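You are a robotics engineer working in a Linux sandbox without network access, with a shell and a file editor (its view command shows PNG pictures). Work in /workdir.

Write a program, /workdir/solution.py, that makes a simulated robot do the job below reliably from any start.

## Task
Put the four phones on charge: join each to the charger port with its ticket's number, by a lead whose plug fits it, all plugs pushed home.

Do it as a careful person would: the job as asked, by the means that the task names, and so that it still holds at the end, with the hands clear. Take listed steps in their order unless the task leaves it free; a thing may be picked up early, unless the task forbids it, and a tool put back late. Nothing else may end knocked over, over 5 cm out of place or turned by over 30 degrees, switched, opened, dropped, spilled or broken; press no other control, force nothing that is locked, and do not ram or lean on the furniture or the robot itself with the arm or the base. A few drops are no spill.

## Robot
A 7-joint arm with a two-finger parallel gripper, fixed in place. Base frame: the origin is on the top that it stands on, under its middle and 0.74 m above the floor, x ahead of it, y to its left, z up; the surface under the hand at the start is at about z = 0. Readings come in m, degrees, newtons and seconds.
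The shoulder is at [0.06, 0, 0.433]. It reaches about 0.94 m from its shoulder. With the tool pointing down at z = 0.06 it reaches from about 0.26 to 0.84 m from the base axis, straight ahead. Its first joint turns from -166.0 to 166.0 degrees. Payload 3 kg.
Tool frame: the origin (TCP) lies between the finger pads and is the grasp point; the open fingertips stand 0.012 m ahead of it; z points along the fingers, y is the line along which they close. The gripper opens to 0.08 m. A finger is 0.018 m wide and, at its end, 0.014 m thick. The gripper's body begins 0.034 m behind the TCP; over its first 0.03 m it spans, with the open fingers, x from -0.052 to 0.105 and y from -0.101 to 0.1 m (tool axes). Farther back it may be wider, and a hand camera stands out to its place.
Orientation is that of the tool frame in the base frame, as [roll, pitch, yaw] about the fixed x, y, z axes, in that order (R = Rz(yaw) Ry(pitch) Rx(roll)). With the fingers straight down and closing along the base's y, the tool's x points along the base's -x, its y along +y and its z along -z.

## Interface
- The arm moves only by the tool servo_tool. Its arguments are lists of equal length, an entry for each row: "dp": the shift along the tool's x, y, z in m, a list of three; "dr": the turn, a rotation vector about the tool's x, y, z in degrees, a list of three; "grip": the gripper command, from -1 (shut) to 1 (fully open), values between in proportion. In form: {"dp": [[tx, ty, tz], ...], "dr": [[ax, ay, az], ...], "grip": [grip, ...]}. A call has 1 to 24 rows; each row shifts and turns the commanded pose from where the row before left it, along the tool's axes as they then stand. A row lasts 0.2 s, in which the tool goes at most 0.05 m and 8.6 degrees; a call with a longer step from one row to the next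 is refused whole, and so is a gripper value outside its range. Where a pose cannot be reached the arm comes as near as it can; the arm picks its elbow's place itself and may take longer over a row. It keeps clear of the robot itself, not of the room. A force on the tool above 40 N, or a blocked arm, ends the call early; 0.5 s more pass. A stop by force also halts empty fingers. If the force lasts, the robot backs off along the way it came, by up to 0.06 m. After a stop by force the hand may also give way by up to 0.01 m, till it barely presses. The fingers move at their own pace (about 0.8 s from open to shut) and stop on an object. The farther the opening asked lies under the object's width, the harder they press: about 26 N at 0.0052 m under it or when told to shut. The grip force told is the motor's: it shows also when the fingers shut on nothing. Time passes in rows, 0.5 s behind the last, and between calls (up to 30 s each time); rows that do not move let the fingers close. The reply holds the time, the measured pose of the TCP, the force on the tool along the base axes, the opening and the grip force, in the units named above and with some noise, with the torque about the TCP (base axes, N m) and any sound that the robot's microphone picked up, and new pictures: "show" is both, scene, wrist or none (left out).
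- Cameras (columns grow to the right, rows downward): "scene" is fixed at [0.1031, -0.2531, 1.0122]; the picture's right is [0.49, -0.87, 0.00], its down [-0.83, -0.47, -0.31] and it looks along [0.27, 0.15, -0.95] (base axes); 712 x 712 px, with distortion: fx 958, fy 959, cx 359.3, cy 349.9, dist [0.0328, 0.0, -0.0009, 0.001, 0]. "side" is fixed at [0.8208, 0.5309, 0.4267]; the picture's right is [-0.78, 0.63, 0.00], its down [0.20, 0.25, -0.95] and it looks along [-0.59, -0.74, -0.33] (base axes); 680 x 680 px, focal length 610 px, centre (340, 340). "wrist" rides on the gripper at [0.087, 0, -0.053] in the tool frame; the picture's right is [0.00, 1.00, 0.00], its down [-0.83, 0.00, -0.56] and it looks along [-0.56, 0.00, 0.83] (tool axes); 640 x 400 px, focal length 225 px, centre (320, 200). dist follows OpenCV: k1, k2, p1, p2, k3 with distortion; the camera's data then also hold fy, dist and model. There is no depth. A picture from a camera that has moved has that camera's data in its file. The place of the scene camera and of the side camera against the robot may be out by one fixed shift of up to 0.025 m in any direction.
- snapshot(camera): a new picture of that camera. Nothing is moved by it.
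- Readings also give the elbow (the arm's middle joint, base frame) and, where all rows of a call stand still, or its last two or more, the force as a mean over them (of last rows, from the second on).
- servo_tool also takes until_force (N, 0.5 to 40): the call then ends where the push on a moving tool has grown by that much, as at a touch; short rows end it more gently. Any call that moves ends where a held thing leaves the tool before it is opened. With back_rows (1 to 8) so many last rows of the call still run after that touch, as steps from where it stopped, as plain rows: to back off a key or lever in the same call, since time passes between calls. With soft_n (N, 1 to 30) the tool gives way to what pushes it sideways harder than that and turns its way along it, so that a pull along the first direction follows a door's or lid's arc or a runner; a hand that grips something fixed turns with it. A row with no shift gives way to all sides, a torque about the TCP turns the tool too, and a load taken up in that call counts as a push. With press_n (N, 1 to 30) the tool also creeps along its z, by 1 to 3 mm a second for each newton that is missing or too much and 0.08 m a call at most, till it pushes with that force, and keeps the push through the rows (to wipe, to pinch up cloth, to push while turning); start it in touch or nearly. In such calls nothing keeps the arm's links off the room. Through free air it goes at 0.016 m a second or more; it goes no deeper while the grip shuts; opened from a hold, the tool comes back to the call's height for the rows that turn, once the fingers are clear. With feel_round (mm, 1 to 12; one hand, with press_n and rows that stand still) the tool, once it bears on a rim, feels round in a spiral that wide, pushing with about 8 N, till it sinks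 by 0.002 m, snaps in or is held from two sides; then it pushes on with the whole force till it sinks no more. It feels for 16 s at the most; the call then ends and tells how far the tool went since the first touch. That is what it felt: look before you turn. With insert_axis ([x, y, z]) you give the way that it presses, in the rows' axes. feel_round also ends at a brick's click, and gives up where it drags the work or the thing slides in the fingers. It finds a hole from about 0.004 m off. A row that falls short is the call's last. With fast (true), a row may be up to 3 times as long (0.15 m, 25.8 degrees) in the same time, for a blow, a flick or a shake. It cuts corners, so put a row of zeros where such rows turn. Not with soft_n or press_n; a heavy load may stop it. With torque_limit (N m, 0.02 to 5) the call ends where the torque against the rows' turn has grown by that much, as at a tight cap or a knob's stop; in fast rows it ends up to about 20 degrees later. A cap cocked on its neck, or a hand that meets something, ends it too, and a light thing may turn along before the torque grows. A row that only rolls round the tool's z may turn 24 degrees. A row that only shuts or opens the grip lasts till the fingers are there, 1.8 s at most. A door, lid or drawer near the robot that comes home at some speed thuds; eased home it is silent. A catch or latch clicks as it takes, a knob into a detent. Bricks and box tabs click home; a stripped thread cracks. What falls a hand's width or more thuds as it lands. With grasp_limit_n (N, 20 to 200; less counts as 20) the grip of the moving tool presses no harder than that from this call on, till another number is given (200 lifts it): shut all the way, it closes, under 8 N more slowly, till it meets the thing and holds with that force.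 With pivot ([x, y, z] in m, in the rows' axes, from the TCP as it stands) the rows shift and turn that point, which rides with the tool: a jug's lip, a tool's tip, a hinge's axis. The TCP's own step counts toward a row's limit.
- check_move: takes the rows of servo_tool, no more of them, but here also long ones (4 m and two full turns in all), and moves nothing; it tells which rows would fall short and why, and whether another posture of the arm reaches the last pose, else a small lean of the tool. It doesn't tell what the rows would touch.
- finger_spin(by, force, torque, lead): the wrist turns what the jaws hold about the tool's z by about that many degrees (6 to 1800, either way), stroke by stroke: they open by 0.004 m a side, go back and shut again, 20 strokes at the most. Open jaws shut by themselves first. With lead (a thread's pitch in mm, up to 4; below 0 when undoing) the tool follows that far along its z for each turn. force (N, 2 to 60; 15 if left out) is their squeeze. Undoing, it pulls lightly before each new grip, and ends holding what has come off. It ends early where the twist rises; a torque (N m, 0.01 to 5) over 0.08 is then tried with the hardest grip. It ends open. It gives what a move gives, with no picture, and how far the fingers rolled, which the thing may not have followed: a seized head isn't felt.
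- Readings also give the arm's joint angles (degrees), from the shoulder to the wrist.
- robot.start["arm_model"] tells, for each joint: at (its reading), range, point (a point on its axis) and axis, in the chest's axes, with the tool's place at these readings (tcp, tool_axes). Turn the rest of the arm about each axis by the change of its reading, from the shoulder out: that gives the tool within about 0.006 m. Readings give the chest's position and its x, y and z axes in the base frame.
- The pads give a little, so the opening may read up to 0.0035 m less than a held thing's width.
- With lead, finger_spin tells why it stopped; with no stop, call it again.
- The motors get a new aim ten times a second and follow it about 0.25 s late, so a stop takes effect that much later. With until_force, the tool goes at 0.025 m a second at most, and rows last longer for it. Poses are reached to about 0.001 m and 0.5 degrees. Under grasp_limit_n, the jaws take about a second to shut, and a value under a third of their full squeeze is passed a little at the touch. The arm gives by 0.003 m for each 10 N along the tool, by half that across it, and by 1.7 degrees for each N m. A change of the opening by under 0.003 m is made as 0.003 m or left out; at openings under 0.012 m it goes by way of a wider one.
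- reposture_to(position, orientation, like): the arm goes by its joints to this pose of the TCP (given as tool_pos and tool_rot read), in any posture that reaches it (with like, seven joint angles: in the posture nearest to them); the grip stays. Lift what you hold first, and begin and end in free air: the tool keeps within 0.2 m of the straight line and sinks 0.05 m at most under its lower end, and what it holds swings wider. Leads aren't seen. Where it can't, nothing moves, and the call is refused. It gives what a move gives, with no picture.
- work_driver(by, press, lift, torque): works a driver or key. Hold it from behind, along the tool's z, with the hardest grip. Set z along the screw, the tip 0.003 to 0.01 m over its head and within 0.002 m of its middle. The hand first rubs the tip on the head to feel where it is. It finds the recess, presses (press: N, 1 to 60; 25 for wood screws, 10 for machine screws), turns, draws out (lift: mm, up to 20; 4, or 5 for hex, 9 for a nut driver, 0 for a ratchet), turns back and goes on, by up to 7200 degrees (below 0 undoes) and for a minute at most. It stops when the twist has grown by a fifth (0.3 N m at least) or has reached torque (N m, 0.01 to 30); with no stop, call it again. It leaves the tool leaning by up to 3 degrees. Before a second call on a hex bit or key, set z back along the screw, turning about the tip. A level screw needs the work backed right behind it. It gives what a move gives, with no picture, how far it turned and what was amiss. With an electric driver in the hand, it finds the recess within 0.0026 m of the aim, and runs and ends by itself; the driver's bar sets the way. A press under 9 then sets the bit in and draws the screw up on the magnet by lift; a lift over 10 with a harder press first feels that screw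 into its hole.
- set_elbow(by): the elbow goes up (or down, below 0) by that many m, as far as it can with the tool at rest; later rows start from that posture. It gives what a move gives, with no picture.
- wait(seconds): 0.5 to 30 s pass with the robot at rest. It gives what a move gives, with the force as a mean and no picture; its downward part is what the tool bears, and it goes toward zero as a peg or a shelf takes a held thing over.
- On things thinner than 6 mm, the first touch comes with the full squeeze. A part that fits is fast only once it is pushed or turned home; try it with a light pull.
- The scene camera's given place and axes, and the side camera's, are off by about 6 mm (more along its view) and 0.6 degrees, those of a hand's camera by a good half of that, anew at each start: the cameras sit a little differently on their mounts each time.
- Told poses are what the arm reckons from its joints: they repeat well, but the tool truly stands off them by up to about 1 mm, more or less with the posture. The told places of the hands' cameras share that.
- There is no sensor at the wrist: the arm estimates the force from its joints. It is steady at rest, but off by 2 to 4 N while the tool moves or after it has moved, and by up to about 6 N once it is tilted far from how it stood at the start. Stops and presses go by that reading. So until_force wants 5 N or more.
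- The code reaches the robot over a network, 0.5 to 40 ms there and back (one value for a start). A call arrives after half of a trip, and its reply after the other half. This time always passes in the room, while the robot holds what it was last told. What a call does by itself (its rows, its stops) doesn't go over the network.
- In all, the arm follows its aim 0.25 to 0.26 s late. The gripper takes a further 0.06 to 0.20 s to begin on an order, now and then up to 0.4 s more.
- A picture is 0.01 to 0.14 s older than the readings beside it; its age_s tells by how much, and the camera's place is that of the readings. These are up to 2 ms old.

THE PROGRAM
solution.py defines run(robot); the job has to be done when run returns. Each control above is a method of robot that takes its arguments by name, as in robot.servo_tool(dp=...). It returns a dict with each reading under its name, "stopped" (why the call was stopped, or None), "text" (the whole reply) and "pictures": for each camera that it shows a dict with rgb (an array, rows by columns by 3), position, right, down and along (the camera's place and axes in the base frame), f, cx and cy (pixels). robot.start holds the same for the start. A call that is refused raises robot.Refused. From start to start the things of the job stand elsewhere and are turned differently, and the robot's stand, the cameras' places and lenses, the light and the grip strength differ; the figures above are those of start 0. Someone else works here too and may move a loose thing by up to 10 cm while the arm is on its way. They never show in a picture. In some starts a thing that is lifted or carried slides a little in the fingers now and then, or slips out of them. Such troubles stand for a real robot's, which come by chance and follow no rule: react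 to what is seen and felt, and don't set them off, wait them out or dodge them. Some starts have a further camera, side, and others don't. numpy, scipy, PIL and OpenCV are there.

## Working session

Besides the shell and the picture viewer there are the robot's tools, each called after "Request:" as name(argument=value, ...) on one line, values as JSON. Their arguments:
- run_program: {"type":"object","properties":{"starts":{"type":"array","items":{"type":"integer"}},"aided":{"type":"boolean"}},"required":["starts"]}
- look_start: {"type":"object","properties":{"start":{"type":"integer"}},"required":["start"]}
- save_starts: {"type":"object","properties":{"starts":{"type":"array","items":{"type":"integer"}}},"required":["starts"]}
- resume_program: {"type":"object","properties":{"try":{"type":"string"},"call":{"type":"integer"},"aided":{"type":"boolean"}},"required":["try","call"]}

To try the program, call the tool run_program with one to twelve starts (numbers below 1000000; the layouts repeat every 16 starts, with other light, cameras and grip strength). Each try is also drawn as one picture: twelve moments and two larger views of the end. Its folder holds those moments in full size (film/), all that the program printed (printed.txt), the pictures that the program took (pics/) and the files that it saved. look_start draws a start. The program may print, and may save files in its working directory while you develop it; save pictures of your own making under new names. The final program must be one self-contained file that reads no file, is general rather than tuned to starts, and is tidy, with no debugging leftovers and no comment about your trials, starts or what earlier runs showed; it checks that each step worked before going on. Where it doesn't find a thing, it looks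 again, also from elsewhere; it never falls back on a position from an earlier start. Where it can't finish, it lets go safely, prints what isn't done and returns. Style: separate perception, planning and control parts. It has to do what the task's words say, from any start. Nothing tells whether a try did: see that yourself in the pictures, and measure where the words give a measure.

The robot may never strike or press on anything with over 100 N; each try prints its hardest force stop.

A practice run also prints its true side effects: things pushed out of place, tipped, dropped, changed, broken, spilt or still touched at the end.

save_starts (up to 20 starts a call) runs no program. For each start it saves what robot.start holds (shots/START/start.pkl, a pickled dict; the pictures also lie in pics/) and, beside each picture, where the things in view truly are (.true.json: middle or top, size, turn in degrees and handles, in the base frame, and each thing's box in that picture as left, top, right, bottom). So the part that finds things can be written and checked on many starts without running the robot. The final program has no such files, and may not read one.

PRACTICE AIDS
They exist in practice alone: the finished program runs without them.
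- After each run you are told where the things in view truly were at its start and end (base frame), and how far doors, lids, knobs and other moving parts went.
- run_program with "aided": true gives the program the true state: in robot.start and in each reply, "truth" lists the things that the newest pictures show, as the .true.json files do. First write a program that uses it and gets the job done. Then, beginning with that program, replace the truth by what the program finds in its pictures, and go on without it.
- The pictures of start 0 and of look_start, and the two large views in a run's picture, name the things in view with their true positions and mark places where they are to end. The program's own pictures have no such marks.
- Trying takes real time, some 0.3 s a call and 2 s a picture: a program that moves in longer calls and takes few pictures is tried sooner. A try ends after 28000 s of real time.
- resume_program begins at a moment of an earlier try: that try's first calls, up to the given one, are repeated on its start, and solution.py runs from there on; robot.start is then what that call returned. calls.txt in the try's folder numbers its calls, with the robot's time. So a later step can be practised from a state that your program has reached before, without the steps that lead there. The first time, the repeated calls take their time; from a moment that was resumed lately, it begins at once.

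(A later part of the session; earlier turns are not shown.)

Request:
run_program(starts=[48,50,51,53,54,56,57,61], aided=true)

```text
start 48: the program ran to its end; ended at 970 s after 3617 calls; force stops 0; side effects: none; picture: runs/013_start48/film.png
truly, at the start (base frame, m): black charging lead middle [0.655, -0.287, 0.002]; black wide plug middle [0.534, -0.306, 0.004], turned 112.0 degrees; black round plug middle [0.553, -0.359, 0.004], turned 112.0 degrees; white charging lead middle [0.533, -0.089, 0.003]; white wide plug middle [0.467, -0.193, 0.004], turned 159.0 degrees; white flat plug middle [0.52, -0.21, 0.004], turned 159.0 degrees; grey charging lead middle [0.528, -0.054, 0.003]; grey wide plug middle [0.434, -0.149, 0.005], turned 122.0 degrees; grey round plug middle [0.416, -0.084, 0.004], turned 130.0 degrees; orange charging lead middle [0.289, 0.096, 0.002]; orange wide plug middle [0.265, -0.024, 0.004], turned 155.0 degrees; orange flat plug middle [0.214, 0.001, 0.004], turned 155.0 degrees
truly, at the end (base frame, m): black charging lead middle [0.655, -0.287, 0.002]; black wide plug middle [0.534, -0.307, 0.004], turned 112.0 degrees; black round plug middle [0.553, -0.359, 0.004], turned 112.0 degrees; white charging lead middle [0.45, -0.097, 0.009]; white wide plug middle [0.332, -0.196, 0.039], turned 135.0 degrees; white flat plug middle [0.52, -0.211, 0.004], turned 178.0 degrees; grey charging lead middle [0.319, -0.096, 0.028]; grey wide plug middle [0.308, -0.172, 0.038], turned 134.0 degrees; grey round plug middle [0.259, -0.126, 0.035], turned -45.0 degrees; orange charging lead middle [0.338, -0.062, 0.019]; orange wide plug middle [0.356, -0.22, 0.039], turned 135.0 degrees; orange flat plug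 middle [0.206, -0.068, 0.035], turned 135.0 degrees; red customer phone middle [0.213, -0.172, 0.035], turned 135.0 degrees; white customer phone middle [0.148, -0.125, 0.035], turned 135.0 degrees; blue customer phone middle [0.38, -0.339, 0.035], turned 135.0 degrees; black customer phone middle [0.426, -0.403, 0.035], turned 135.0 degrees
Not done: no plug is home in the phone with ticket 3, port 1, the phone with ticket 1.

start 50: the program ran to its end; ended at 348 s after 291 calls; force stops 0; side effects: none; picture: runs/013_start50/film.png
truly, at the start (base frame, m): black charging lead middle [0.661, -0.332, 0.002]; black wide plug middle [0.538, -0.338, 0.004], turned 106.0 degrees; black round plug middle [0.551, -0.392, 0.004], turned 106.0 degrees; white charging lead middle [0.547, -0.267, 0.002]; white wide plug middle [0.434, -0.314, 0.004], turned 126.0 degrees; white flat plug middle [0.468, -0.358, 0.004], turned 126.0 degrees; grey charging lead middle [0.479, -0.164, 0.002]; grey wide plug middle [0.376, -0.232, 0.004], turned 110.0 degrees; grey round plug middle [0.354, -0.18, 0.004], turned 110.0 degrees; orange charging lead middle [0.398, -0.01, 0.002]; orange wide plug middle [0.294, -0.075, 0.004], turned 109.0 degrees; orange flat plug middle [0.277, -0.021, 0.004], turned 109.0 degrees
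truly, at the end (base frame, m): black charging lead middle [0.442, -0.282, 0.018]; black wide plug middle [0.345, -0.35, 0.039], turned 135.0 degrees; black round plug middle [0.391, -0.399, 0.035], turned 135.0 degrees; white charging lead middle [0.414, -0.291, 0.016]; white wide plug middle [0.297, -0.301, 0.039], turned 135.0 degrees; white flat plug middle [0.449, -0.453, 0.035], turned 135.0 degrees; grey charging lead middle [0.351, -0.253, 0.02]; grey wide plug middle [0.273, -0.278, 0.039], turned 135.0 degrees; grey round plug middle [0.224, -0.232, 0.035], turned 134.0 degrees; orange charging lead middle [0.313, -0.167, 0.017]; orange wide plug middle [0.321, -0.326, 0.039], turned 135.0 degrees; orange flat plug middle [0.17, -0.174, 0.035], turned 135.0 degrees; blue customer phone middle [0.344, -0.445, 0.035], turned 135.0 degrees; black customer phone middle [0.391, -0.51, 0.035], turned 135.0 degrees; red customer phone middle [0.178, -0.278, 0.035], turned 134.0 degrees; white customer phone middle [0.112, -0.232, 0.035], turned 135.0 degrees
All four phones are joined to their ports.

start 51: the program ran to its end; ended at 817 s after 703 calls; force stops 0; side effects: none; picture: runs/013_start51/film.png
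truly, at the start (base frame, m): black charging lead middle [0.617, 0.203, 0.002]; black wide plug middle [0.661, 0.088, 0.004], turned -146.0 degrees; black round plug middle [0.709, 0.117, 0.004], turned -146.0 degrees; white charging lead middle [0.429, 0.323, 0.002]; white wide plug middle [0.406, 0.202, 0.004], turned -177.0 degrees; white flat plug middle [0.462, 0.206, 0.004], turned -177.0 degrees; grey charging lead middle [0.327, 0.284, 0.003]; grey wide plug middle [0.304, 0.163, 0.004], turned 156.0 degrees; grey round plug middle [0.252, 0.184, 0.004], turned 156.0 degrees; orange charging lead middle [0.32, 0.349, 0.002]; orange wide plug middle [0.302, 0.227, 0.004], turned 158.0 degrees; orange flat plug middle [0.25, 0.249, 0.004], turned 158.0 degrees; blue customer phone middle [0.508, 0.029, 0.035], turned 180.0 degrees; black customer phone middle [0.587, 0.016, 0.035], turned 180.0 degrees; red customer phone middle [0.272, 0.029, 0.035], turned 180.0 degrees; white customer phone middle [0.193, 0.016, 0.035], turned 180.0 degrees
truly, at the end (base frame, m): black charging lead middle [0.502, 0.203, 0.016]; black wide plug middle [0.441, 0.097, 0.04], turned 180.0 degrees; black round plug middle [0.508, 0.094, 0.035], turned 180.0 degrees; white charging lead middle [0.53, 0.23, 0.01]; white wide plug middle [0.429, 0.139, 0.004], turned 159.0 degrees; white flat plug middle [0.586, 0.097, 0.035], turned -180.0 degrees; grey charging lead middle [0.316, 0.205, 0.014]; grey wide plug middle [0.348, 0.138, 0.004], turned 41.0 degrees; grey round plug middle [0.326, 0.255, 0.005], turned -171.0 degrees; orange charging lead middle [0.311, 0.239, 0.006]; orange wide plug middle [0.422, 0.185, 0.004], turned -139.0 degrees; orange flat plug middle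 [0.31, 0.142, 0.006], turned 168.0 degrees; blue customer phone middle [0.508, 0.029, 0.035], turned 180.0 degrees; black customer phone middle [0.587, 0.016, 0.035], turned -180.0 degrees; red customer phone middle [0.272, 0.029, 0.035], turned 180.0 degrees; white customer phone middle [0.193, 0.016, 0.035], turned 180.0 degrees
Not done: no plug is home in the phone with ticket 2, the phone with ticket 4.

start 53: the program ran to its end; ended at 886 s after 1831 calls; force stops 1, the hardest at 40 N; side effects: none; picture: runs/013_start53/film.png
truly, at the start (base frame, m): black charging lead middle [0.558, 0.118, 0.003]; black wide plug middle [0.584, -0.002, 0.004], turned -155.0 degrees; black round plug middle [0.635, 0.02, 0.004], turned -154.0 degrees; white charging lead middle [0.526, 0.15, 0.003]; white wide plug middle [0.438, 0.068, 0.004], turned 152.0 degrees; white flat plug middle [0.488, 0.031, 0.004], turned 146.0 degrees; grey charging lead middle [0.287, 0.101, 0.002]; grey wide plug middle [0.313, -0.018, 0.004], turned 178.0 degrees; grey round plug middle [0.257, -0.022, 0.004], turned 179.0 degrees; orange charging lead middle [0.275, 0.161, 0.003]; orange wide plug middle [0.3, 0.042, 0.004], turned -175.0 degrees; orange flat plug middle [0.245, 0.042, 0.004], turned 178.0 degrees
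truly, at the end (base frame, m): black charging lead middle [0.586, 0.102, 0.003]; black wide plug middle [0.607, -0.035, 0.004], turned 174.0 degrees; black round plug middle [0.636, 0.02, 0.004], turned -166.0 degrees; white charging lead middle [0.529, 0.054, 0.017]; white wide plug middle [0.423, -0.053, 0.039], turned 180.0 degrees; white flat plug middle [0.637, -0.053, 0.035], turned -180.0 degrees; grey charging lead middle [0.381, 0.06, 0.018]; grey wide plug middle [0.389, -0.053, 0.039], turned 180.0 degrees; grey round plug middle [0.323, -0.056, 0.035], turned 180.0 degrees; orange charging lead middle [0.348, 0.054, 0.02]; orange wide plug middle [0.457, -0.053, 0.039], turned -180.0 degrees; orange flat plug middle [0.244, -0.053, 0.035], turned 180.0 degrees; red customer phone middle [0.322, -0.121, 0.035], turned 180.0 degrees; blue customer phone middle [0.558, -0.121, 0.035], turned 180.0 degrees; white customer phone middle [0.243, -0.134, 0.035], turned -180.0 degrees; black customer phone middle [0.637, -0.134, 0.035], turned -180.0 degrees
Not done: no plug is home in port 1, the phone with ticket 1.

start 54: the program ran to its end; ended at 726 s after 593 calls; force stops 0; side effects: none; picture: runs/013_start54/film.png
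truly, at the start (base frame, m): black charging lead middle [0.52, 0.319, 0.004]; black wide plug middle [0.545, 0.19, 0.005], turned -153.0 degrees; black round plug middle [0.597, 0.229, 0.004], turned -161.0 degrees; white charging lead middle [0.495, 0.286, 0.003]; white wide plug middle [0.402, 0.205, 0.004], turned 146.0 degrees; white flat plug middle [0.448, 0.174, 0.004], turned 145.0 degrees; grey charging lead middle [0.318, 0.304, 0.002]; grey wide plug middle [0.344, 0.184, 0.004], turned 179.0 degrees; grey round plug middle [0.288, 0.183, 0.004], turned 179.0 degrees; orange charging lead middle [0.153, 0.356, 0.002]; orange wide plug middle [0.213, 0.248, 0.004], turned -164.0 degrees; orange flat plug middle [0.159, 0.234, 0.004], turned -164.0 degrees; blue customer phone middle [0.508, 0.029, 0.035], turned 180.0 degrees; black customer phone middle [0.587, 0.016, 0.035], turned 180.0 degrees
truly, at the end (base frame, m): black charging lead middle [0.483, 0.251, 0.014]; black wide plug middle [0.552, 0.268, 0.008], turned 129.0 degrees; black round plug middle [0.508, 0.094, 0.035], turned 0.0 degrees; white charging lead middle [0.423, 0.202, 0.012]; white wide plug middle [0.373, 0.097, 0.039], turned 180.0 degrees; white flat plug middle [0.507, 0.108, 0.005], turned -146.0 degrees; grey charging lead middle [0.315, 0.214, 0.016]; grey wide plug middle [0.339, 0.097, 0.039], turned 180.0 degrees; grey round plug middle [0.272, 0.095, 0.035], turned 180.0 degrees; orange charging lead middle [0.29, 0.204, 0.019]; orange wide plug middle [0.407, 0.097, 0.039], turned -179.0 degrees; orange flat plug middle [0.192, 0.097, 0.035], turned -180.0 degrees; blue customer phone middle [0.508, 0.029, 0.035], turned 180.0 degrees; black customer phone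 middle [0.587, 0.016, 0.035], turned -179.0 degrees; red customer phone middle [0.272, 0.029, 0.035], turned 180.0 degrees; white customer phone middle [0.193, 0.016, 0.035], turned -180.0 degrees
Not done: no plug is home in port 1.

start 56: the program ran to its end; ended at 1129 s after 2020 calls; force stops 0; side effects: none; picture: runs/013_start56/film.png
truly, at the start (base frame, m): black charging lead middle [0.612, -0.215, 0.002]; black wide plug middle [0.535, -0.311, 0.004], turned 155.0 degrees; black round plug middle [0.584, -0.337, 0.004], turned 155.0 degrees; white charging lead middle [0.54, -0.105, 0.002]; white wide plug middle [0.417, -0.109, 0.004], turned 105.0 degrees; white flat plug middle [0.433, -0.163, 0.004], turned 105.0 degrees; grey charging lead middle [0.408, 0.044, 0.002]; grey wide plug middle [0.378, -0.075, 0.004], turned 152.0 degrees; grey round plug middle [0.327, -0.051, 0.004], turned 152.0 degrees; orange charging lead middle [0.271, 0.149, 0.002]; orange wide plug middle [0.246, 0.029, 0.004], turned 155.0 degrees; orange flat plug middle [0.195, 0.053, 0.004], turned 155.0 degrees; red customer phone middle [0.213, -0.172, 0.035], turned 135.0 degrees; blue customer phone middle [0.38, -0.339, 0.035], turned 135.0 degrees; white customer phone middle [0.148, -0.125, 0.035], turned 135.0 degrees
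truly, at the end (base frame, m): black charging lead middle [0.612, -0.215, 0.002]; black wide plug middle [0.535, -0.311, 0.004], turned 155.0 degrees; black round plug middle [0.584, -0.337, 0.004], turned 155.0 degrees; white charging lead middle [0.483, -0.194, 0.017]; white wide plug middle [0.332, -0.196, 0.039], turned 135.0 degrees; white flat plug middle [0.485, -0.346, 0.035], turned 135.0 degrees; grey charging lead middle [0.38, -0.081, 0.016]; grey wide plug middle [0.308, -0.171, 0.038], turned 135.0 degrees; grey round plug middle [0.259, -0.127, 0.035], turned 135.0 degrees; orange charging lead middle [0.354, -0.065, 0.018]; orange wide plug middle [0.356, -0.22, 0.039], turned 135.0 degrees; orange flat plug middle [0.206, -0.068, 0.035], turned 135.0 degrees; red customer phone middle [0.213, -0.172, 0.035], turned 135.0 degrees; white customer phone middle [0.148, -0.125, 0.035], turned 135.0 degrees; blue customer phone middle [0.38, -0.339, 0.035], turned 135.0 degrees; black customer phone middle [0.427, -0.404, 0.035], turned 135.0 degrees
Not done: no plug is home in port 1, the phone with ticket 1.

start 57: the program ran to its end; ended at 494 s after 546 calls; force stops 0; side effects: none; picture: runs/013_start57/film.png
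truly, at the start (base frame, m): black charging lead middle [0.668, 0.078, 0.002]; black wide plug middle [0.704, -0.04, 0.004], turned -150.0 degrees; black round plug middle [0.753, -0.014, 0.004], turned -150.0 degrees; white charging lead middle [0.471, 0.14, 0.002]; white wide plug middle [0.461, 0.018, 0.004], turned -173.0 degrees; white flat plug middle [0.516, 0.027, 0.004], turned -171.0 degrees; grey charging lead middle [0.446, 0.144, 0.002]; grey wide plug middle [0.416, 0.025, 0.004], turned 154.0 degrees; grey round plug middle [0.365, 0.048, 0.004], turned 153.0 degrees; orange charging lead middle [0.204, 0.097, 0.002]; orange wide plug middle [0.231, -0.023, 0.004], turned 179.0 degrees; orange flat plug middle [0.175, -0.021, 0.004], turned 179.0 degrees; red customer phone middle [0.322, -0.121, 0.035], turned 180.0 degrees; blue customer phone middle [0.558, -0.121, 0.035], turned 180.0 degrees; white customer phone middle [0.243, -0.134, 0.035], turned 180.0 degrees; black customer phone middle [0.637, -0.134, 0.035], turned 180.0 degrees
truly, at the end (base frame, m): black charging lead middle [0.514, 0.063, 0.018]; black wide plug middle [0.491, -0.054, 0.039], turned -180.0 degrees; black round plug middle [0.559, -0.056, 0.035], turned 180.0 degrees; white charging lead middle [0.527, 0.054, 0.014]; white wide plug middle [0.423, -0.052, 0.038], turned -180.0 degrees; white flat plug middle [0.638, -0.053, 0.034], turned -180.0 degrees; grey charging lead middle [0.363, 0.062, 0.015]; grey wide plug middle [0.389, -0.053, 0.038], turned 180.0 degrees; grey round plug middle [0.323, -0.056, 0.035], turned 180.0 degrees; orange charging lead middle [0.284, 0.071, 0.009]; orange wide plug middle [0.28, -0.021, 0.004], turned 136.0 degrees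; orange flat plug middle [0.243, -0.053, 0.035], turned 180.0 degrees; blue customer phone middle [0.558, -0.121, 0.035], turned 180.0 degrees; black customer phone middle [0.637, -0.134, 0.035], turned 180.0 degrees; red customer phone middle [0.323, -0.121, 0.035], turned 180.0 degrees; white customer phone middle [0.243, -0.134, 0.035], turned 180.0 degrees
Not done: no plug is home in port 2.

start 61: the program ran to its end; ended at 563 s after 425 calls; force stops 0; side effects: none; picture: runs/013_start61/film.png
truly, at the start (base frame, m): black charging lead middle [0.637, 0.441, 0.0]; black wide plug middle [0.602, 0.323, 0.004], turned 176.0 degrees; black round plug middle [0.658, 0.317, 0.004], turned 176.0 degrees; white charging lead middle [0.489, 0.313, 0.002]; white wide plug middle [0.516, 0.193, 0.004], turned -154.0 degrees; white flat plug middle [0.565, 0.219, 0.004], turned -154.0 degrees; grey charging lead middle [0.449, 0.357, 0.003]; grey wide plug middle [0.442, 0.235, 0.004], turned 166.0 degrees; grey round plug middle [0.386, 0.247, 0.004], turned 165.0 degrees; orange charging lead middle [0.123, 0.293, 0.002]; orange wide plug middle [0.216, 0.212, 0.004], turned -144.0 degrees; orange flat plug middle [0.169, 0.18, 0.004], turned -144.0 degrees
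truly, at the end (base frame, m): black charging lead middle [0.513, 0.263, 0.019]; black wide plug middle [0.491, 0.146, 0.039], turned -180.0 degrees; black round plug middle [0.558, 0.144, 0.035], turned 180.0 degrees; white charging lead middle [0.528, 0.254, 0.016]; white wide plug middle [0.423, 0.147, 0.039], turned 180.0 degrees; white flat plug middle [0.636, 0.147, 0.035], turned -180.0 degrees; grey charging lead middle [0.366, 0.263, 0.017]; grey wide plug middle [0.389, 0.147, 0.039], turned -180.0 degrees; grey round plug middle [0.322, 0.144, 0.035], turned -180.0 degrees; orange charging lead middle [0.576, 0.255, 0.019]; orange wide plug middle [0.457, 0.147, 0.039], turned 180.0 degrees; orange flat plug middle [0.526, 0.364, 0.006], turned 75.0 degrees; blue customer phone middle [0.558, 0.079, 0.035], turned 180.0 degrees; black customer phone middle [0.637, 0.066, 0.035], turned -180.0 degrees; red customer phone middle [0.322, 0.079, 0.035], turned -180.0 degrees; white customer phone middle [0.243, 0.066, 0.035], turned 180.0 degrees
Not done: no plug is home in the phone with ticket 2.
```

```bash
cd /workdir; ls; wc -l src/*.py
```

```text
ba1.py
ba2.py
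build.py
camlib.py
core.py
data.py
dbg
dev.py
devlog.py
ed.py
ins.py
jam.py
m3.py
mont.py
pics
runs
shots
sm.py
solution.py
src
src_v10
start0
t1.py
t10.py
t11.py
t12.py
t13.py
t14.py
t15.py
t16.py
t17.py
t18.py
t19.py
t2.py
t20.py
t21.py
t22.py
t23.py
t3.py
t4.py
t5.py
t6.py
t7.py
t8.py
t9.py
tr.py
truthlib.py
vw.py
vw2.py
x1.py
x2.py
x3.py
x4.py
x5.py
x6.py
x7.py
x8.py
xbase.py
  132 src/a_geometry.py
   73 src/b_camera.py
  192 src/c_rack.py
  213 src/d_plugs.py
  274 src/e_plan.py
   83 src/g_arm.py
  408 src/h_job.py
 1375 total
```

```bash
cd /workdir; cat src/h_job.py
```

```text
# ======================================================================================
# The job
# ======================================================================================

class GiveUp(Exception):
    """The job can't go on."""


TRAVEL_HEIGHT = 0.105
PECKS = 16
TURNS = 10


class Job:
    def __init__(self, robot):
        self.robot, self.arm = robot, Arm(robot)
        self.rack = self.hue = self.ground = None
        self.phones, self.ends = [], []

    @property
    def taken(self):
        return [end.sits_in for end in self.ends if end.sits_in]

    # ---- Getting about and looking

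    def route(self, goal):
        """Up, across and down to the goal."""
        here = self.arm.aim
        return [pose.shifted(Z * (TRAVEL_HEIGHT - pose.p[2])) for pose in (here, goal)
                if pose.p[2] < TRAVEL_HEIGHT - 0.005] + [goal]

    def travel(self, *options):
        """Goes to the first of the poses that can be reached; tells whether there was one."""
        for goal in options:
            if self.arm.can_reach(*self.route(goal)) and self.arm.move(*self.route(goal), rest=1):
                return True
        return False

    def look_from(self, at, yaw=0.0, lean=34.0):
        """A picture from a place in the rack frame, or from as near to it as the arm gets."""
        self.arm.gap = FULL_OPENING
        pose = self.rack * camera_pose(at, yaw - 90.0, lean)
        inward = unit((0.5, 0.0, 0.3) - pose.p)
        self.travel(*(pose.shifted(inward * back) for back in (0.0, 0.03, 0.06, 0.1, 0.16)))
        return self.arm.look()

    def look_at_mat(self, x, y, height):
        mat = MatView(self.look_from((x, y, height)), self.hue)
        self.ground.update(mat)
        return mat

    def plugs_in(self, mat, kinds, foreign):
        seats = [socket.seat(self.rack)(-X * BODY_LENGTH / 2) for socket in self.taken]
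        shadows = [mat.view.on_level(mat.view.project(seat), 0.004) for seat in seats]
        return [plug for plug in find_plugs(mat, self.rack, kinds, foreign)
                if all(np.linalg.norm(plug.middle - shadow) > 0.014 for shadow in shadows)]

    # ---- Taking stock

    def find_rack(self):
        pictures = self.robot.start["pictures"]
        views = (View(pictures[name]) for name in ("wrist", "scene", "side") if name in pictures)
        for view in itertools.chain(views, self.wide_views()):
            rack = spot_rack(view)
            if rack is not None:
                self.rack = rack
                rack = spot_rack(self.look_from((0.0, -0.02, 0.26)))
            if rack is not None:
                self.rack = rack
                return
        raise GiveUp("the charger was not found")

    def wide_views(self):
        for azimuth in (0, 35, -35, 70, -70):
            if self.travel(camera_pose(turn(Z, azimuth) @ (0.42, 0.0, 0.45), azimuth + 180.0, 34.0)):
                yield self.arm.look()
                yield View(self.robot.snapshot(camera="scene")["pictures"]["scene"])

    def read_rack(self):
        """Measures the rack and the camera's mount, and returns the phones' sockets and their ports."""
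        views, sides = [self.arm.look()], {}
        for shift in (0.0, 0.025, -0.02):
            views.append(self.look_from((0.1 + shift, -0.04, 0.2 + shift), -60.0, 25.0))
            views.append(self.look_from((-0.04 - shift, -0.04, 0.2 + shift), 30.0, 25.0))
            for side in (-1, 1):
                sides[side] = self.socket_view(side * 0.157, shift)
                views.append(sides[side])
            self.rack, self.arm.mount, count, error = fit_rack(views, self.rack)
            numbers = match_tickets(views, self.rack)
            sockets = [read_socket(sides[np.sign(x)], self.rack, x) for x, _ in CRADLES]
            if count >= 14 and error < 0.2 and numbers is not None and all(sockets):
                phones = [Socket(f"the phone with ticket {number + 1}", kind, np.array([x, 0.0, SOCKET_Z]))
                          for number, (kind, x) in zip(numbers, sockets)]
                return phones, [Socket(f"port {number + 1}", WIDE, np.array([PORT_X[number], 0.0, PORT_Z]))
                                for number in numbers]
        raise GiveUp("the tickets or the sockets could not be read")

    def socket_view(self, x, shift=0.0):
        return self.look_from((np.clip(x, -0.11, 0.14), 0.1 + shift, 0.17 + abs(shift)), 0.0, 52.0)

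    def roll_for(self, socket):
        """The least roll of the hand with which it gets to a socket."""
        seat = socket.seat(self.rack).shifted(-X * 0.002)
        if any(self.can_serve(socket, lean) for lean in (8, 20, 32)):
            return 0.0
        away = -np.sign(self.rack.R[0, 0])
        for roll in (22, 28, 32, 35, 38):
            if self.arm.can_reach(*self.route(seat * tail_grip(away * roll))):
                return away * roll
        return away * 38

    def can_serve(self, socket, lean):
        """Whether the hand, holding a plug by its body at this lean, can push it into the socket."""
        hand = socket.seat(self.rack) * Pose(np.array([-0.011, 0.0, 0.01]), hand_axes(0.0, lean))
        return self.arm.can_reach(*self.route(hand.shifted(-X * 0.002)))

    def find_leads(self):
        views = [self.look_from((x, 0.1, 0.26)) for x in (0.17, -0.1)]
        self.hue, self.ground = mat_hue(views, self.rack), Ground(self.rack)
        mats, plugs, ends = [MatView(view, self.hue) for view in views], [], None
        further = (self.look_at_mat(x, y, 0.22) for y in (0.07, 0.19) for x in (-0.17, 0.04, 0.25))
        for count, mat in enumerate(itertools.chain(mats, further)):
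            self.ground.update(mat)
            plugs += [plug for plug in self.plugs_in(mat, KINDS, 0 * mat.cover) if plug.quality > 0.78]
            ends = sort_into_leads(plugs, [phone.kind for phone in self.phones])
            if count and ends and all(end.seen and end.other.seen for end in ends):
                break
        if not ends:
            raise GiveUp("a fitting lead was not found for every phone")
        return ends

    def find(self, end):
        """A fresh close view of a loose plug: the view and the plug, or two Nones."""
        places = [(x, y, 0.24) for y in (0.09, 0.2) for x in (-0.15, 0.04, 0.22)]
        if end.seen:
            last = self.rack.inverse()(end.seen.middle)
            places.sort(key=lambda place: np.hypot(place[0] - last[0], place[1] - last[1]))
            places.insert(0, (last[0], last[1] + 0.01, 0.19))
        for _ in range(9):
            if not places:
                break
            x, y, height = places.pop(0)
            mat = self.look_at_mat(x, y, height)
            if plug := self.spot(end, mat):
                end.seen, found = plug, self.rack.inverse()(plug.middle)
                if height < 0.2 and np.hypot(found[0] - x, found[1] - y) < 0.06:
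                    return mat, plug
                places.insert(0, (found[0], found[1] + 0.01, 0.19))
        return None, None

    def spot(self, end, mat):
        """The plug in a view that is most likely this end, lying flat or on its edge."""
        colours = [other.colour for other in self.ends]
        plugs = [plug for plug in self.plugs_in(mat, end.kinds(), mat.foreign(end.colour, colours))
                 if min(colours, key=lambda colour: np.linalg.norm(colour - plug.colour)) is end.colour
                 and plug.kind.name == end.kind.name and (plug.kind is end.kind or plug.quality > 0.82)]
        return max(plugs, key=lambda plug: plug.quality, default=None)

    # ---- Taking up and laying down

    def touch_mat(self, hand):
        """Lowers the hand from above this pose till the fingertips touch; gives the height of the touch over it."""
        self.arm.move(hand.shifted(Z * 0.0065), step=0.015)
        self.arm.push(-Z * 0.013, 5.5, step=0.0007)
        return self.arm.pose.p[2] - hand.p[2]

    def take(self, end, grip, width, clearance):
        """Closes the fingers just over the mat; gives how far over it if they hold something that wide, else None."""
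        self.arm.gap = grip.opening
        if self.arm.move(*self.route(grip.hand.shifted(Z * 0.03))):
            level = self.touch_mat(grip.hand)
            if level < 0.0024:
                self.arm.shift(Z * clearance)
                self.arm.set_fingers(0.0)
                if width[0] < self.arm.opening < width[1]:
                    end.misses.clear()
                    return self.arm.pose.p[2] - grip.hand.p[2] - level
        end.misses.append(grip.hand.p)
        self.let_go(grip.opening)
        return None

    def first_in_reach(self, grips):
        return next((grip for grip in grips if self.arm.can_reach(*self.route(grip.hand))), None)

    def let_go(self, opening, way=Z):
        """Opens the fingers a little and rises so high that a cord caught on them slides off."""
        self.arm.set_fingers(opening)
        clear = self.arm.aim.shifted(way * 0.025)
        for height, outward in ((0.21, 0.0), (0.21, 0.06), (0.12, 0.06)):
            top = clear.shifted(Z * (height - clear.p[2]) + X * outward)
            if self.arm.can_reach(clear, top):
                self.arm.move(clear, top, step=0.03)
                return
        self.arm.move(clear)

    def holds(self, width):
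        return abs(self.arm.opening - width) < 0.002

    def pick(self, end, grip):
        """Takes a plug off the mat; gives its pose in the tool frame, or None."""
        clearance = self.take(end, grip, (end.kind.width - 0.0022, end.kind.width + 0.0008), TOUCH_GAP)
        if clearance is None:
            return None
        hand = self.arm.aim
        self.arm.move(hand.shifted(Z * 0.01), hand.shifted(Z * 0.04 - unit(hand.R[:, 0] * (1, 1, 0)) * 0.015), step=0.012)
        return grip.held.shifted(-hand.R.T @ Z * clearance)

    def anchor(self, end):
        """Where the other end of the lead is fast, if it is."""
        return self.rack(end.other.sits_in.place) if end.other.sits_in else None

    def lay_down(self, end, held):
        """Lays the plug in the fingers on a clear part of the mat, pointing at the rack."""
        here, out = self.arm.aim, self.rack.R[:, 1]
        spot = self.ground.free_spot(here.p * (1, 1, 0) + out * 0.05, self.anchor(end))
        hand = hand_on_mat(spot, heading_of(-out), np.degrees(np.arcsin(held.R[2, 0])))
        height = max(here.p[2], 0.07)
        self.arm.move(here.shifted(Z * (height - here.p[2])), hand.shifted(Z * (height - hand.p[2]) - out * 0.015),
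                      step=0.025)
        self.touch_mat(hand.shifted(Z * 0.002))
        self.let_go(end.kind.width + 0.01)
        end.seen = Plug(end.kind, level_pose(spot, heading_of(-out)))

    def find_pinch(self, end, mat, plug):
        """The cord of a loose plug, from as near the plug as it can be followed, and the best pinch on it."""
        other = end.other
        start = plug or (Plug(other.kind, other.sits_in.seat(self.rack)) if other.sits_in else self.find(other)[1])
        if start is None:
            return None, None
        places = [self.rack.inverse()(start.pose((-behind, aside, 0.0))) * (1, 1, 0) + (0.0, 0.02, height)
                  for behind, aside, height in ((0.07, 0, 0.2), (0.16, 0, 0.24), (0.2, 0.07, 0.3), (0.2, -0.07, 0.3))]
        views = (self.look_at_mat(*place) for place in places[0 if plug else 1:])
        for mat in itertools.chain([mat] if plug else [], views):
            cord = trace_cord(mat, start) if plug else trace_cord(mat, start)[:15:-1]
            if grip := self.first_in_reach(end.untried(cord_grips(mat, cord, self.rack, self.taken))[:25]):
                return cord, grip
        return None, None

    def tow(self, end, mat, plug):
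        """Draws a plug that can't be taken as it lies (or, with None, isn't in sight) to a better place by its cord."""
        cord, grip = self.find_pinch(end, mat, plug)
        if grip is None or self.take(end, grip, (0.0012, 0.0075), 0.0005) is None:
            return
        chain = np.vstack([plug.middle * (1, 1, 0) + Z * 0.002, cord[:grip.along + 1]]) if plug else cord[:grip.along + 1]
        slack = (CORD_LENGTH - grip.along * CORD_STEP if plug else (len(cord) + 16 - grip.along) * CORD_STEP) - 0.06
        ahead = unit(cord[grip.along - 2] - cord[grip.along])
        askew = wrap(heading_of(-self.rack.R[:, 1]) - heading_of(ahead))
        swing = np.clip(askew - np.clip(askew, -40, 40), -70, 70) if len(chain) <= STIFF_STEPS else 0.0
        start = self.arm.aim
        raised = start.shifted(Z * 0.035 - ahead * 0.02)
        for spot, lying in self.ground.tows(chain, swing, self.anchor(end), slack):
            hand = Pose(np.array([spot[0], spot[1], start.p[2] + 0.003]), turn(Z, swing) @ start.R)
            path = [raised, hand.shifted(Z * 0.03 + unit(lying - spot) * 0.025), hand]
            if has_room(hand, 0.02, self.rack, self.taken) and abs(wrist_turn(hand)) < 155 and self.arm.can_reach(*path):
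                self.arm.move(*path[:2], hand.shifted(Z * 0.003), step=0.015)
                end.seen = Plug(end.kind, level_pose(lying, heading_of(lying - spot)))
                break
        self.let_go(0.016)

    # ---- Plugging

    def carry(self, held, socket):
        """Brings the plug in the fingers to a place in front of a socket; tells whether it got there."""
        gate = socket.seat(self.rack).nudged([-0.05, 0, 0, 0, 0, 0]) * held.inverse()
        here = self.arm.aim
        low = min(hand(HAND_POINTS)[:, 2].min() - hand.p[2] for hand in (here, gate))
        height = max(0.062, 0.055 - low)
        out = self.rack.R[:, 1] * max(0.07 - self.rack.inverse()(here.p)[1], 0.0)
        for aside, rise in ((0.0, 0.0), (0.07, 0.0), (0.07, 0.05)):
            up, over = (hand.shifted(Z * (height + rise - hand.p[2])) for hand in (here, gate))
            path = [up, up.shifted(out + X * aside), over.shifted(self.rack.R[:, 1] * 0.01), over]
            if self.arm.can_reach(*path, gate):
                return self.arm.move(*path, step=0.025, swing=6.0, rest=1)
        return False

    def measure_held(self, end, held, socket):
        """The plug's pose in the fingers, with as much of its roll as the hand can make up for at the socket."""
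        view = self.arm.look()
        if end.kind is ROUND or socket.roll:
            return held
        roll = held_roll(view, end.kind, self.arm.pose * held)
        for share in (1.0, 0.8, 0.6, 0.4) if abs(roll) > 2.5 else ():
            rolled = held * Pose(np.zeros(3), turn(X, roll * share))
            hand = socket.seat(self.rack) * rolled.inverse()
            if has_room(hand, end.kind.width, self.rack, self.taken, 0.001) and self.arm.can_reach(hand):
                return rolled
        return held

    def plug_in(self, end, held, socket):
        """Feels for the socket with light pecks, the first on the face beside it; tells whether the plug went home."""
        arm, seat, width, length = self.arm, socket.seat(self.rack), self.arm.opening, end.kind.tip_length
        inward, search, faces = seat.R[:, 0], SocketSearch(), []

        def tip():
            return (seat.inverse() * arm.pose * held)(X * length)

        def hand_at(depth, aside, up):
            return seat.nudged([depth - length, aside, up, 0, 0, 0]) * held.inverse()

        path = [hand_at(-0.012, 0.0034, tip()[2]), hand_at(-0.012, 0.0034, 0.0), hand_at(-0.007, 0.0034, 0.0)]
        for _ in range(PECKS):
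            if not arm.move(*path, step=0.012) or not self.holds(width):
                break
            if not arm.push(inward * (length + 0.018), 8.0, step=0.0015):
                break
            touch = tip()
            if not faces or touch[0] < np.median(faces) + 0.0009:
                faces.append(touch[0])
            elif self.push_home(inward, lambda: tip()[0] - np.median(faces) - length):
                socket.place[0] = self.rack.inverse()((arm.pose * held).p)[0]
                return True
            search.missed(touch[1:])
            clear = np.median(faces) - 0.003
            path = [arm.aim.shifted(inward * (clear - tip()[0])), hand_at(clear, *search.best())]
        arm.shift(-inward * (tip()[0] + 0.025), step=0.01)
        return False

    def push_home(self, inward, depth):
        """Pushes till the plug has snapped in and is home; depth() is below zero while it isn't."""
        snapped = False
        for force in (17.0, 20.0, 23.0):
            before = depth()
            self.arm.push(inward * (force / 2000 + 0.003 - before), force)
            snapped = snapped or self.arm.heard("snap")
            if (snapped and depth() > -0.0005) or (depth() - before < 0.0005 and not self.arm.heard("snap")):
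                break
        return snapped and depth() > -0.0012

    def deliver(self, end, held, socket):
        """Carries the plug in the fingers to a socket and plugs it in, or else lays it down again."""
        width = self.arm.opening
        if self.carry(held, socket) and self.holds(width):
            if self.plug_in(end, self.measure_held(end, held, socket), socket):
                end.sits_in = socket
                self.let_go(max(width, 0.009) + 0.005, unit(-self.arm.aim.R[:, 2] + self.rack.R[:, 1] * 0.05))
                return
        if self.arm.opening > 0.002:
            self.lay_down(end, held)
        else:
            end.seen = Plug(end.kind, level_pose(self.arm.pose.p * (1, 1, 0), 0.0))

    def draw_out(self, end):
        """Takes a plug out of the helper socket by its strain relief, with the hand rolled; gives its pose in the tool frame."""
        socket = end.sits_in
        seat, grip = socket.seat(self.rack), tail_grip(end.socket.roll)
        hand = seat * grip
        self.arm.gap = 0.02
        if not self.travel(hand.shifted(-hand.R[:, 2] * 0.025)):
            return None
        self.arm.move(hand, step=0.008)
        self.arm.set_fingers(0.0)
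        if not 0.003 < self.arm.opening < 0.0065:
            self.let_go(0.02, -hand.R[:, 2])
            return None
        held = self.arm.pose.inverse() * seat
        self.arm.move(hand.shifted(-seat.R[:, 0] * 0.03), step=0.004)
        end.sits_in = None
        return held

    def advance(self, end):
        """Does the next thing that brings a plug nearer to its socket."""
        if end.sits_in:
            held = self.draw_out(end)
            if held:
                self.deliver(end, held, end.socket)
            return
        socket = helper_for(end.socket, self.phones) if end.socket.roll else end.socket
        mat, plug = self.find(end)
        grips = end.untried(plug_grips(mat, plug, self.rack, self.taken)) if plug and plug.kind is end.kind else []
        leans = {lean for lean in {grip.lean for grip in grips} if self.can_serve(socket, lean)}
        grip = self.first_in_reach([grip for grip in grips if grip.lean in leans][:10])
        if grip is None:
            self.tow(end, mat, plug)
            return
        held = self.pick(end, grip)
        if held:
            self.deliver(end, held, socket)

    def do(self):
        self.find_rack()
        self.phones, ports = self.read_rack()
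        leads = self.find_leads()
        for phone in self.phones:
            phone.roll = self.roll_for(phone)
        self.ends = share_out(leads, self.phones, ports, self.rack)
        while todo := [end for end in self.ends if end.sits_in is not end.socket and end.turns < TURNS]:
            todo[0].turns += 1
            self.advance(todo[0])
        for x in (-0.13, 0.0, 0.15):
            self.look_from((x, 0.03, 0.2))

    def stand_clear(self):
        self.arm.set_fingers(max(self.arm.gap, 0.022))
        self.arm.shift(Z * max(0.2 - self.arm.aim.p[2], 0.01))


def run(robot):
    job = Job(robot)
    try:
        job.do()
    except (GiveUp, robot.Refused) as reason:
        print(f"Stopped: {reason}.")
    job.stand_clear()
    undone = [end.socket.name for end in job.ends if end.sits_in is not end.socket]
    if undone or not job.ends:
        print("Not done: no plug is home in " + (", ".join(undone) or "any socket") + ".")
    else:
        print("All four phones are joined to their ports.")
```

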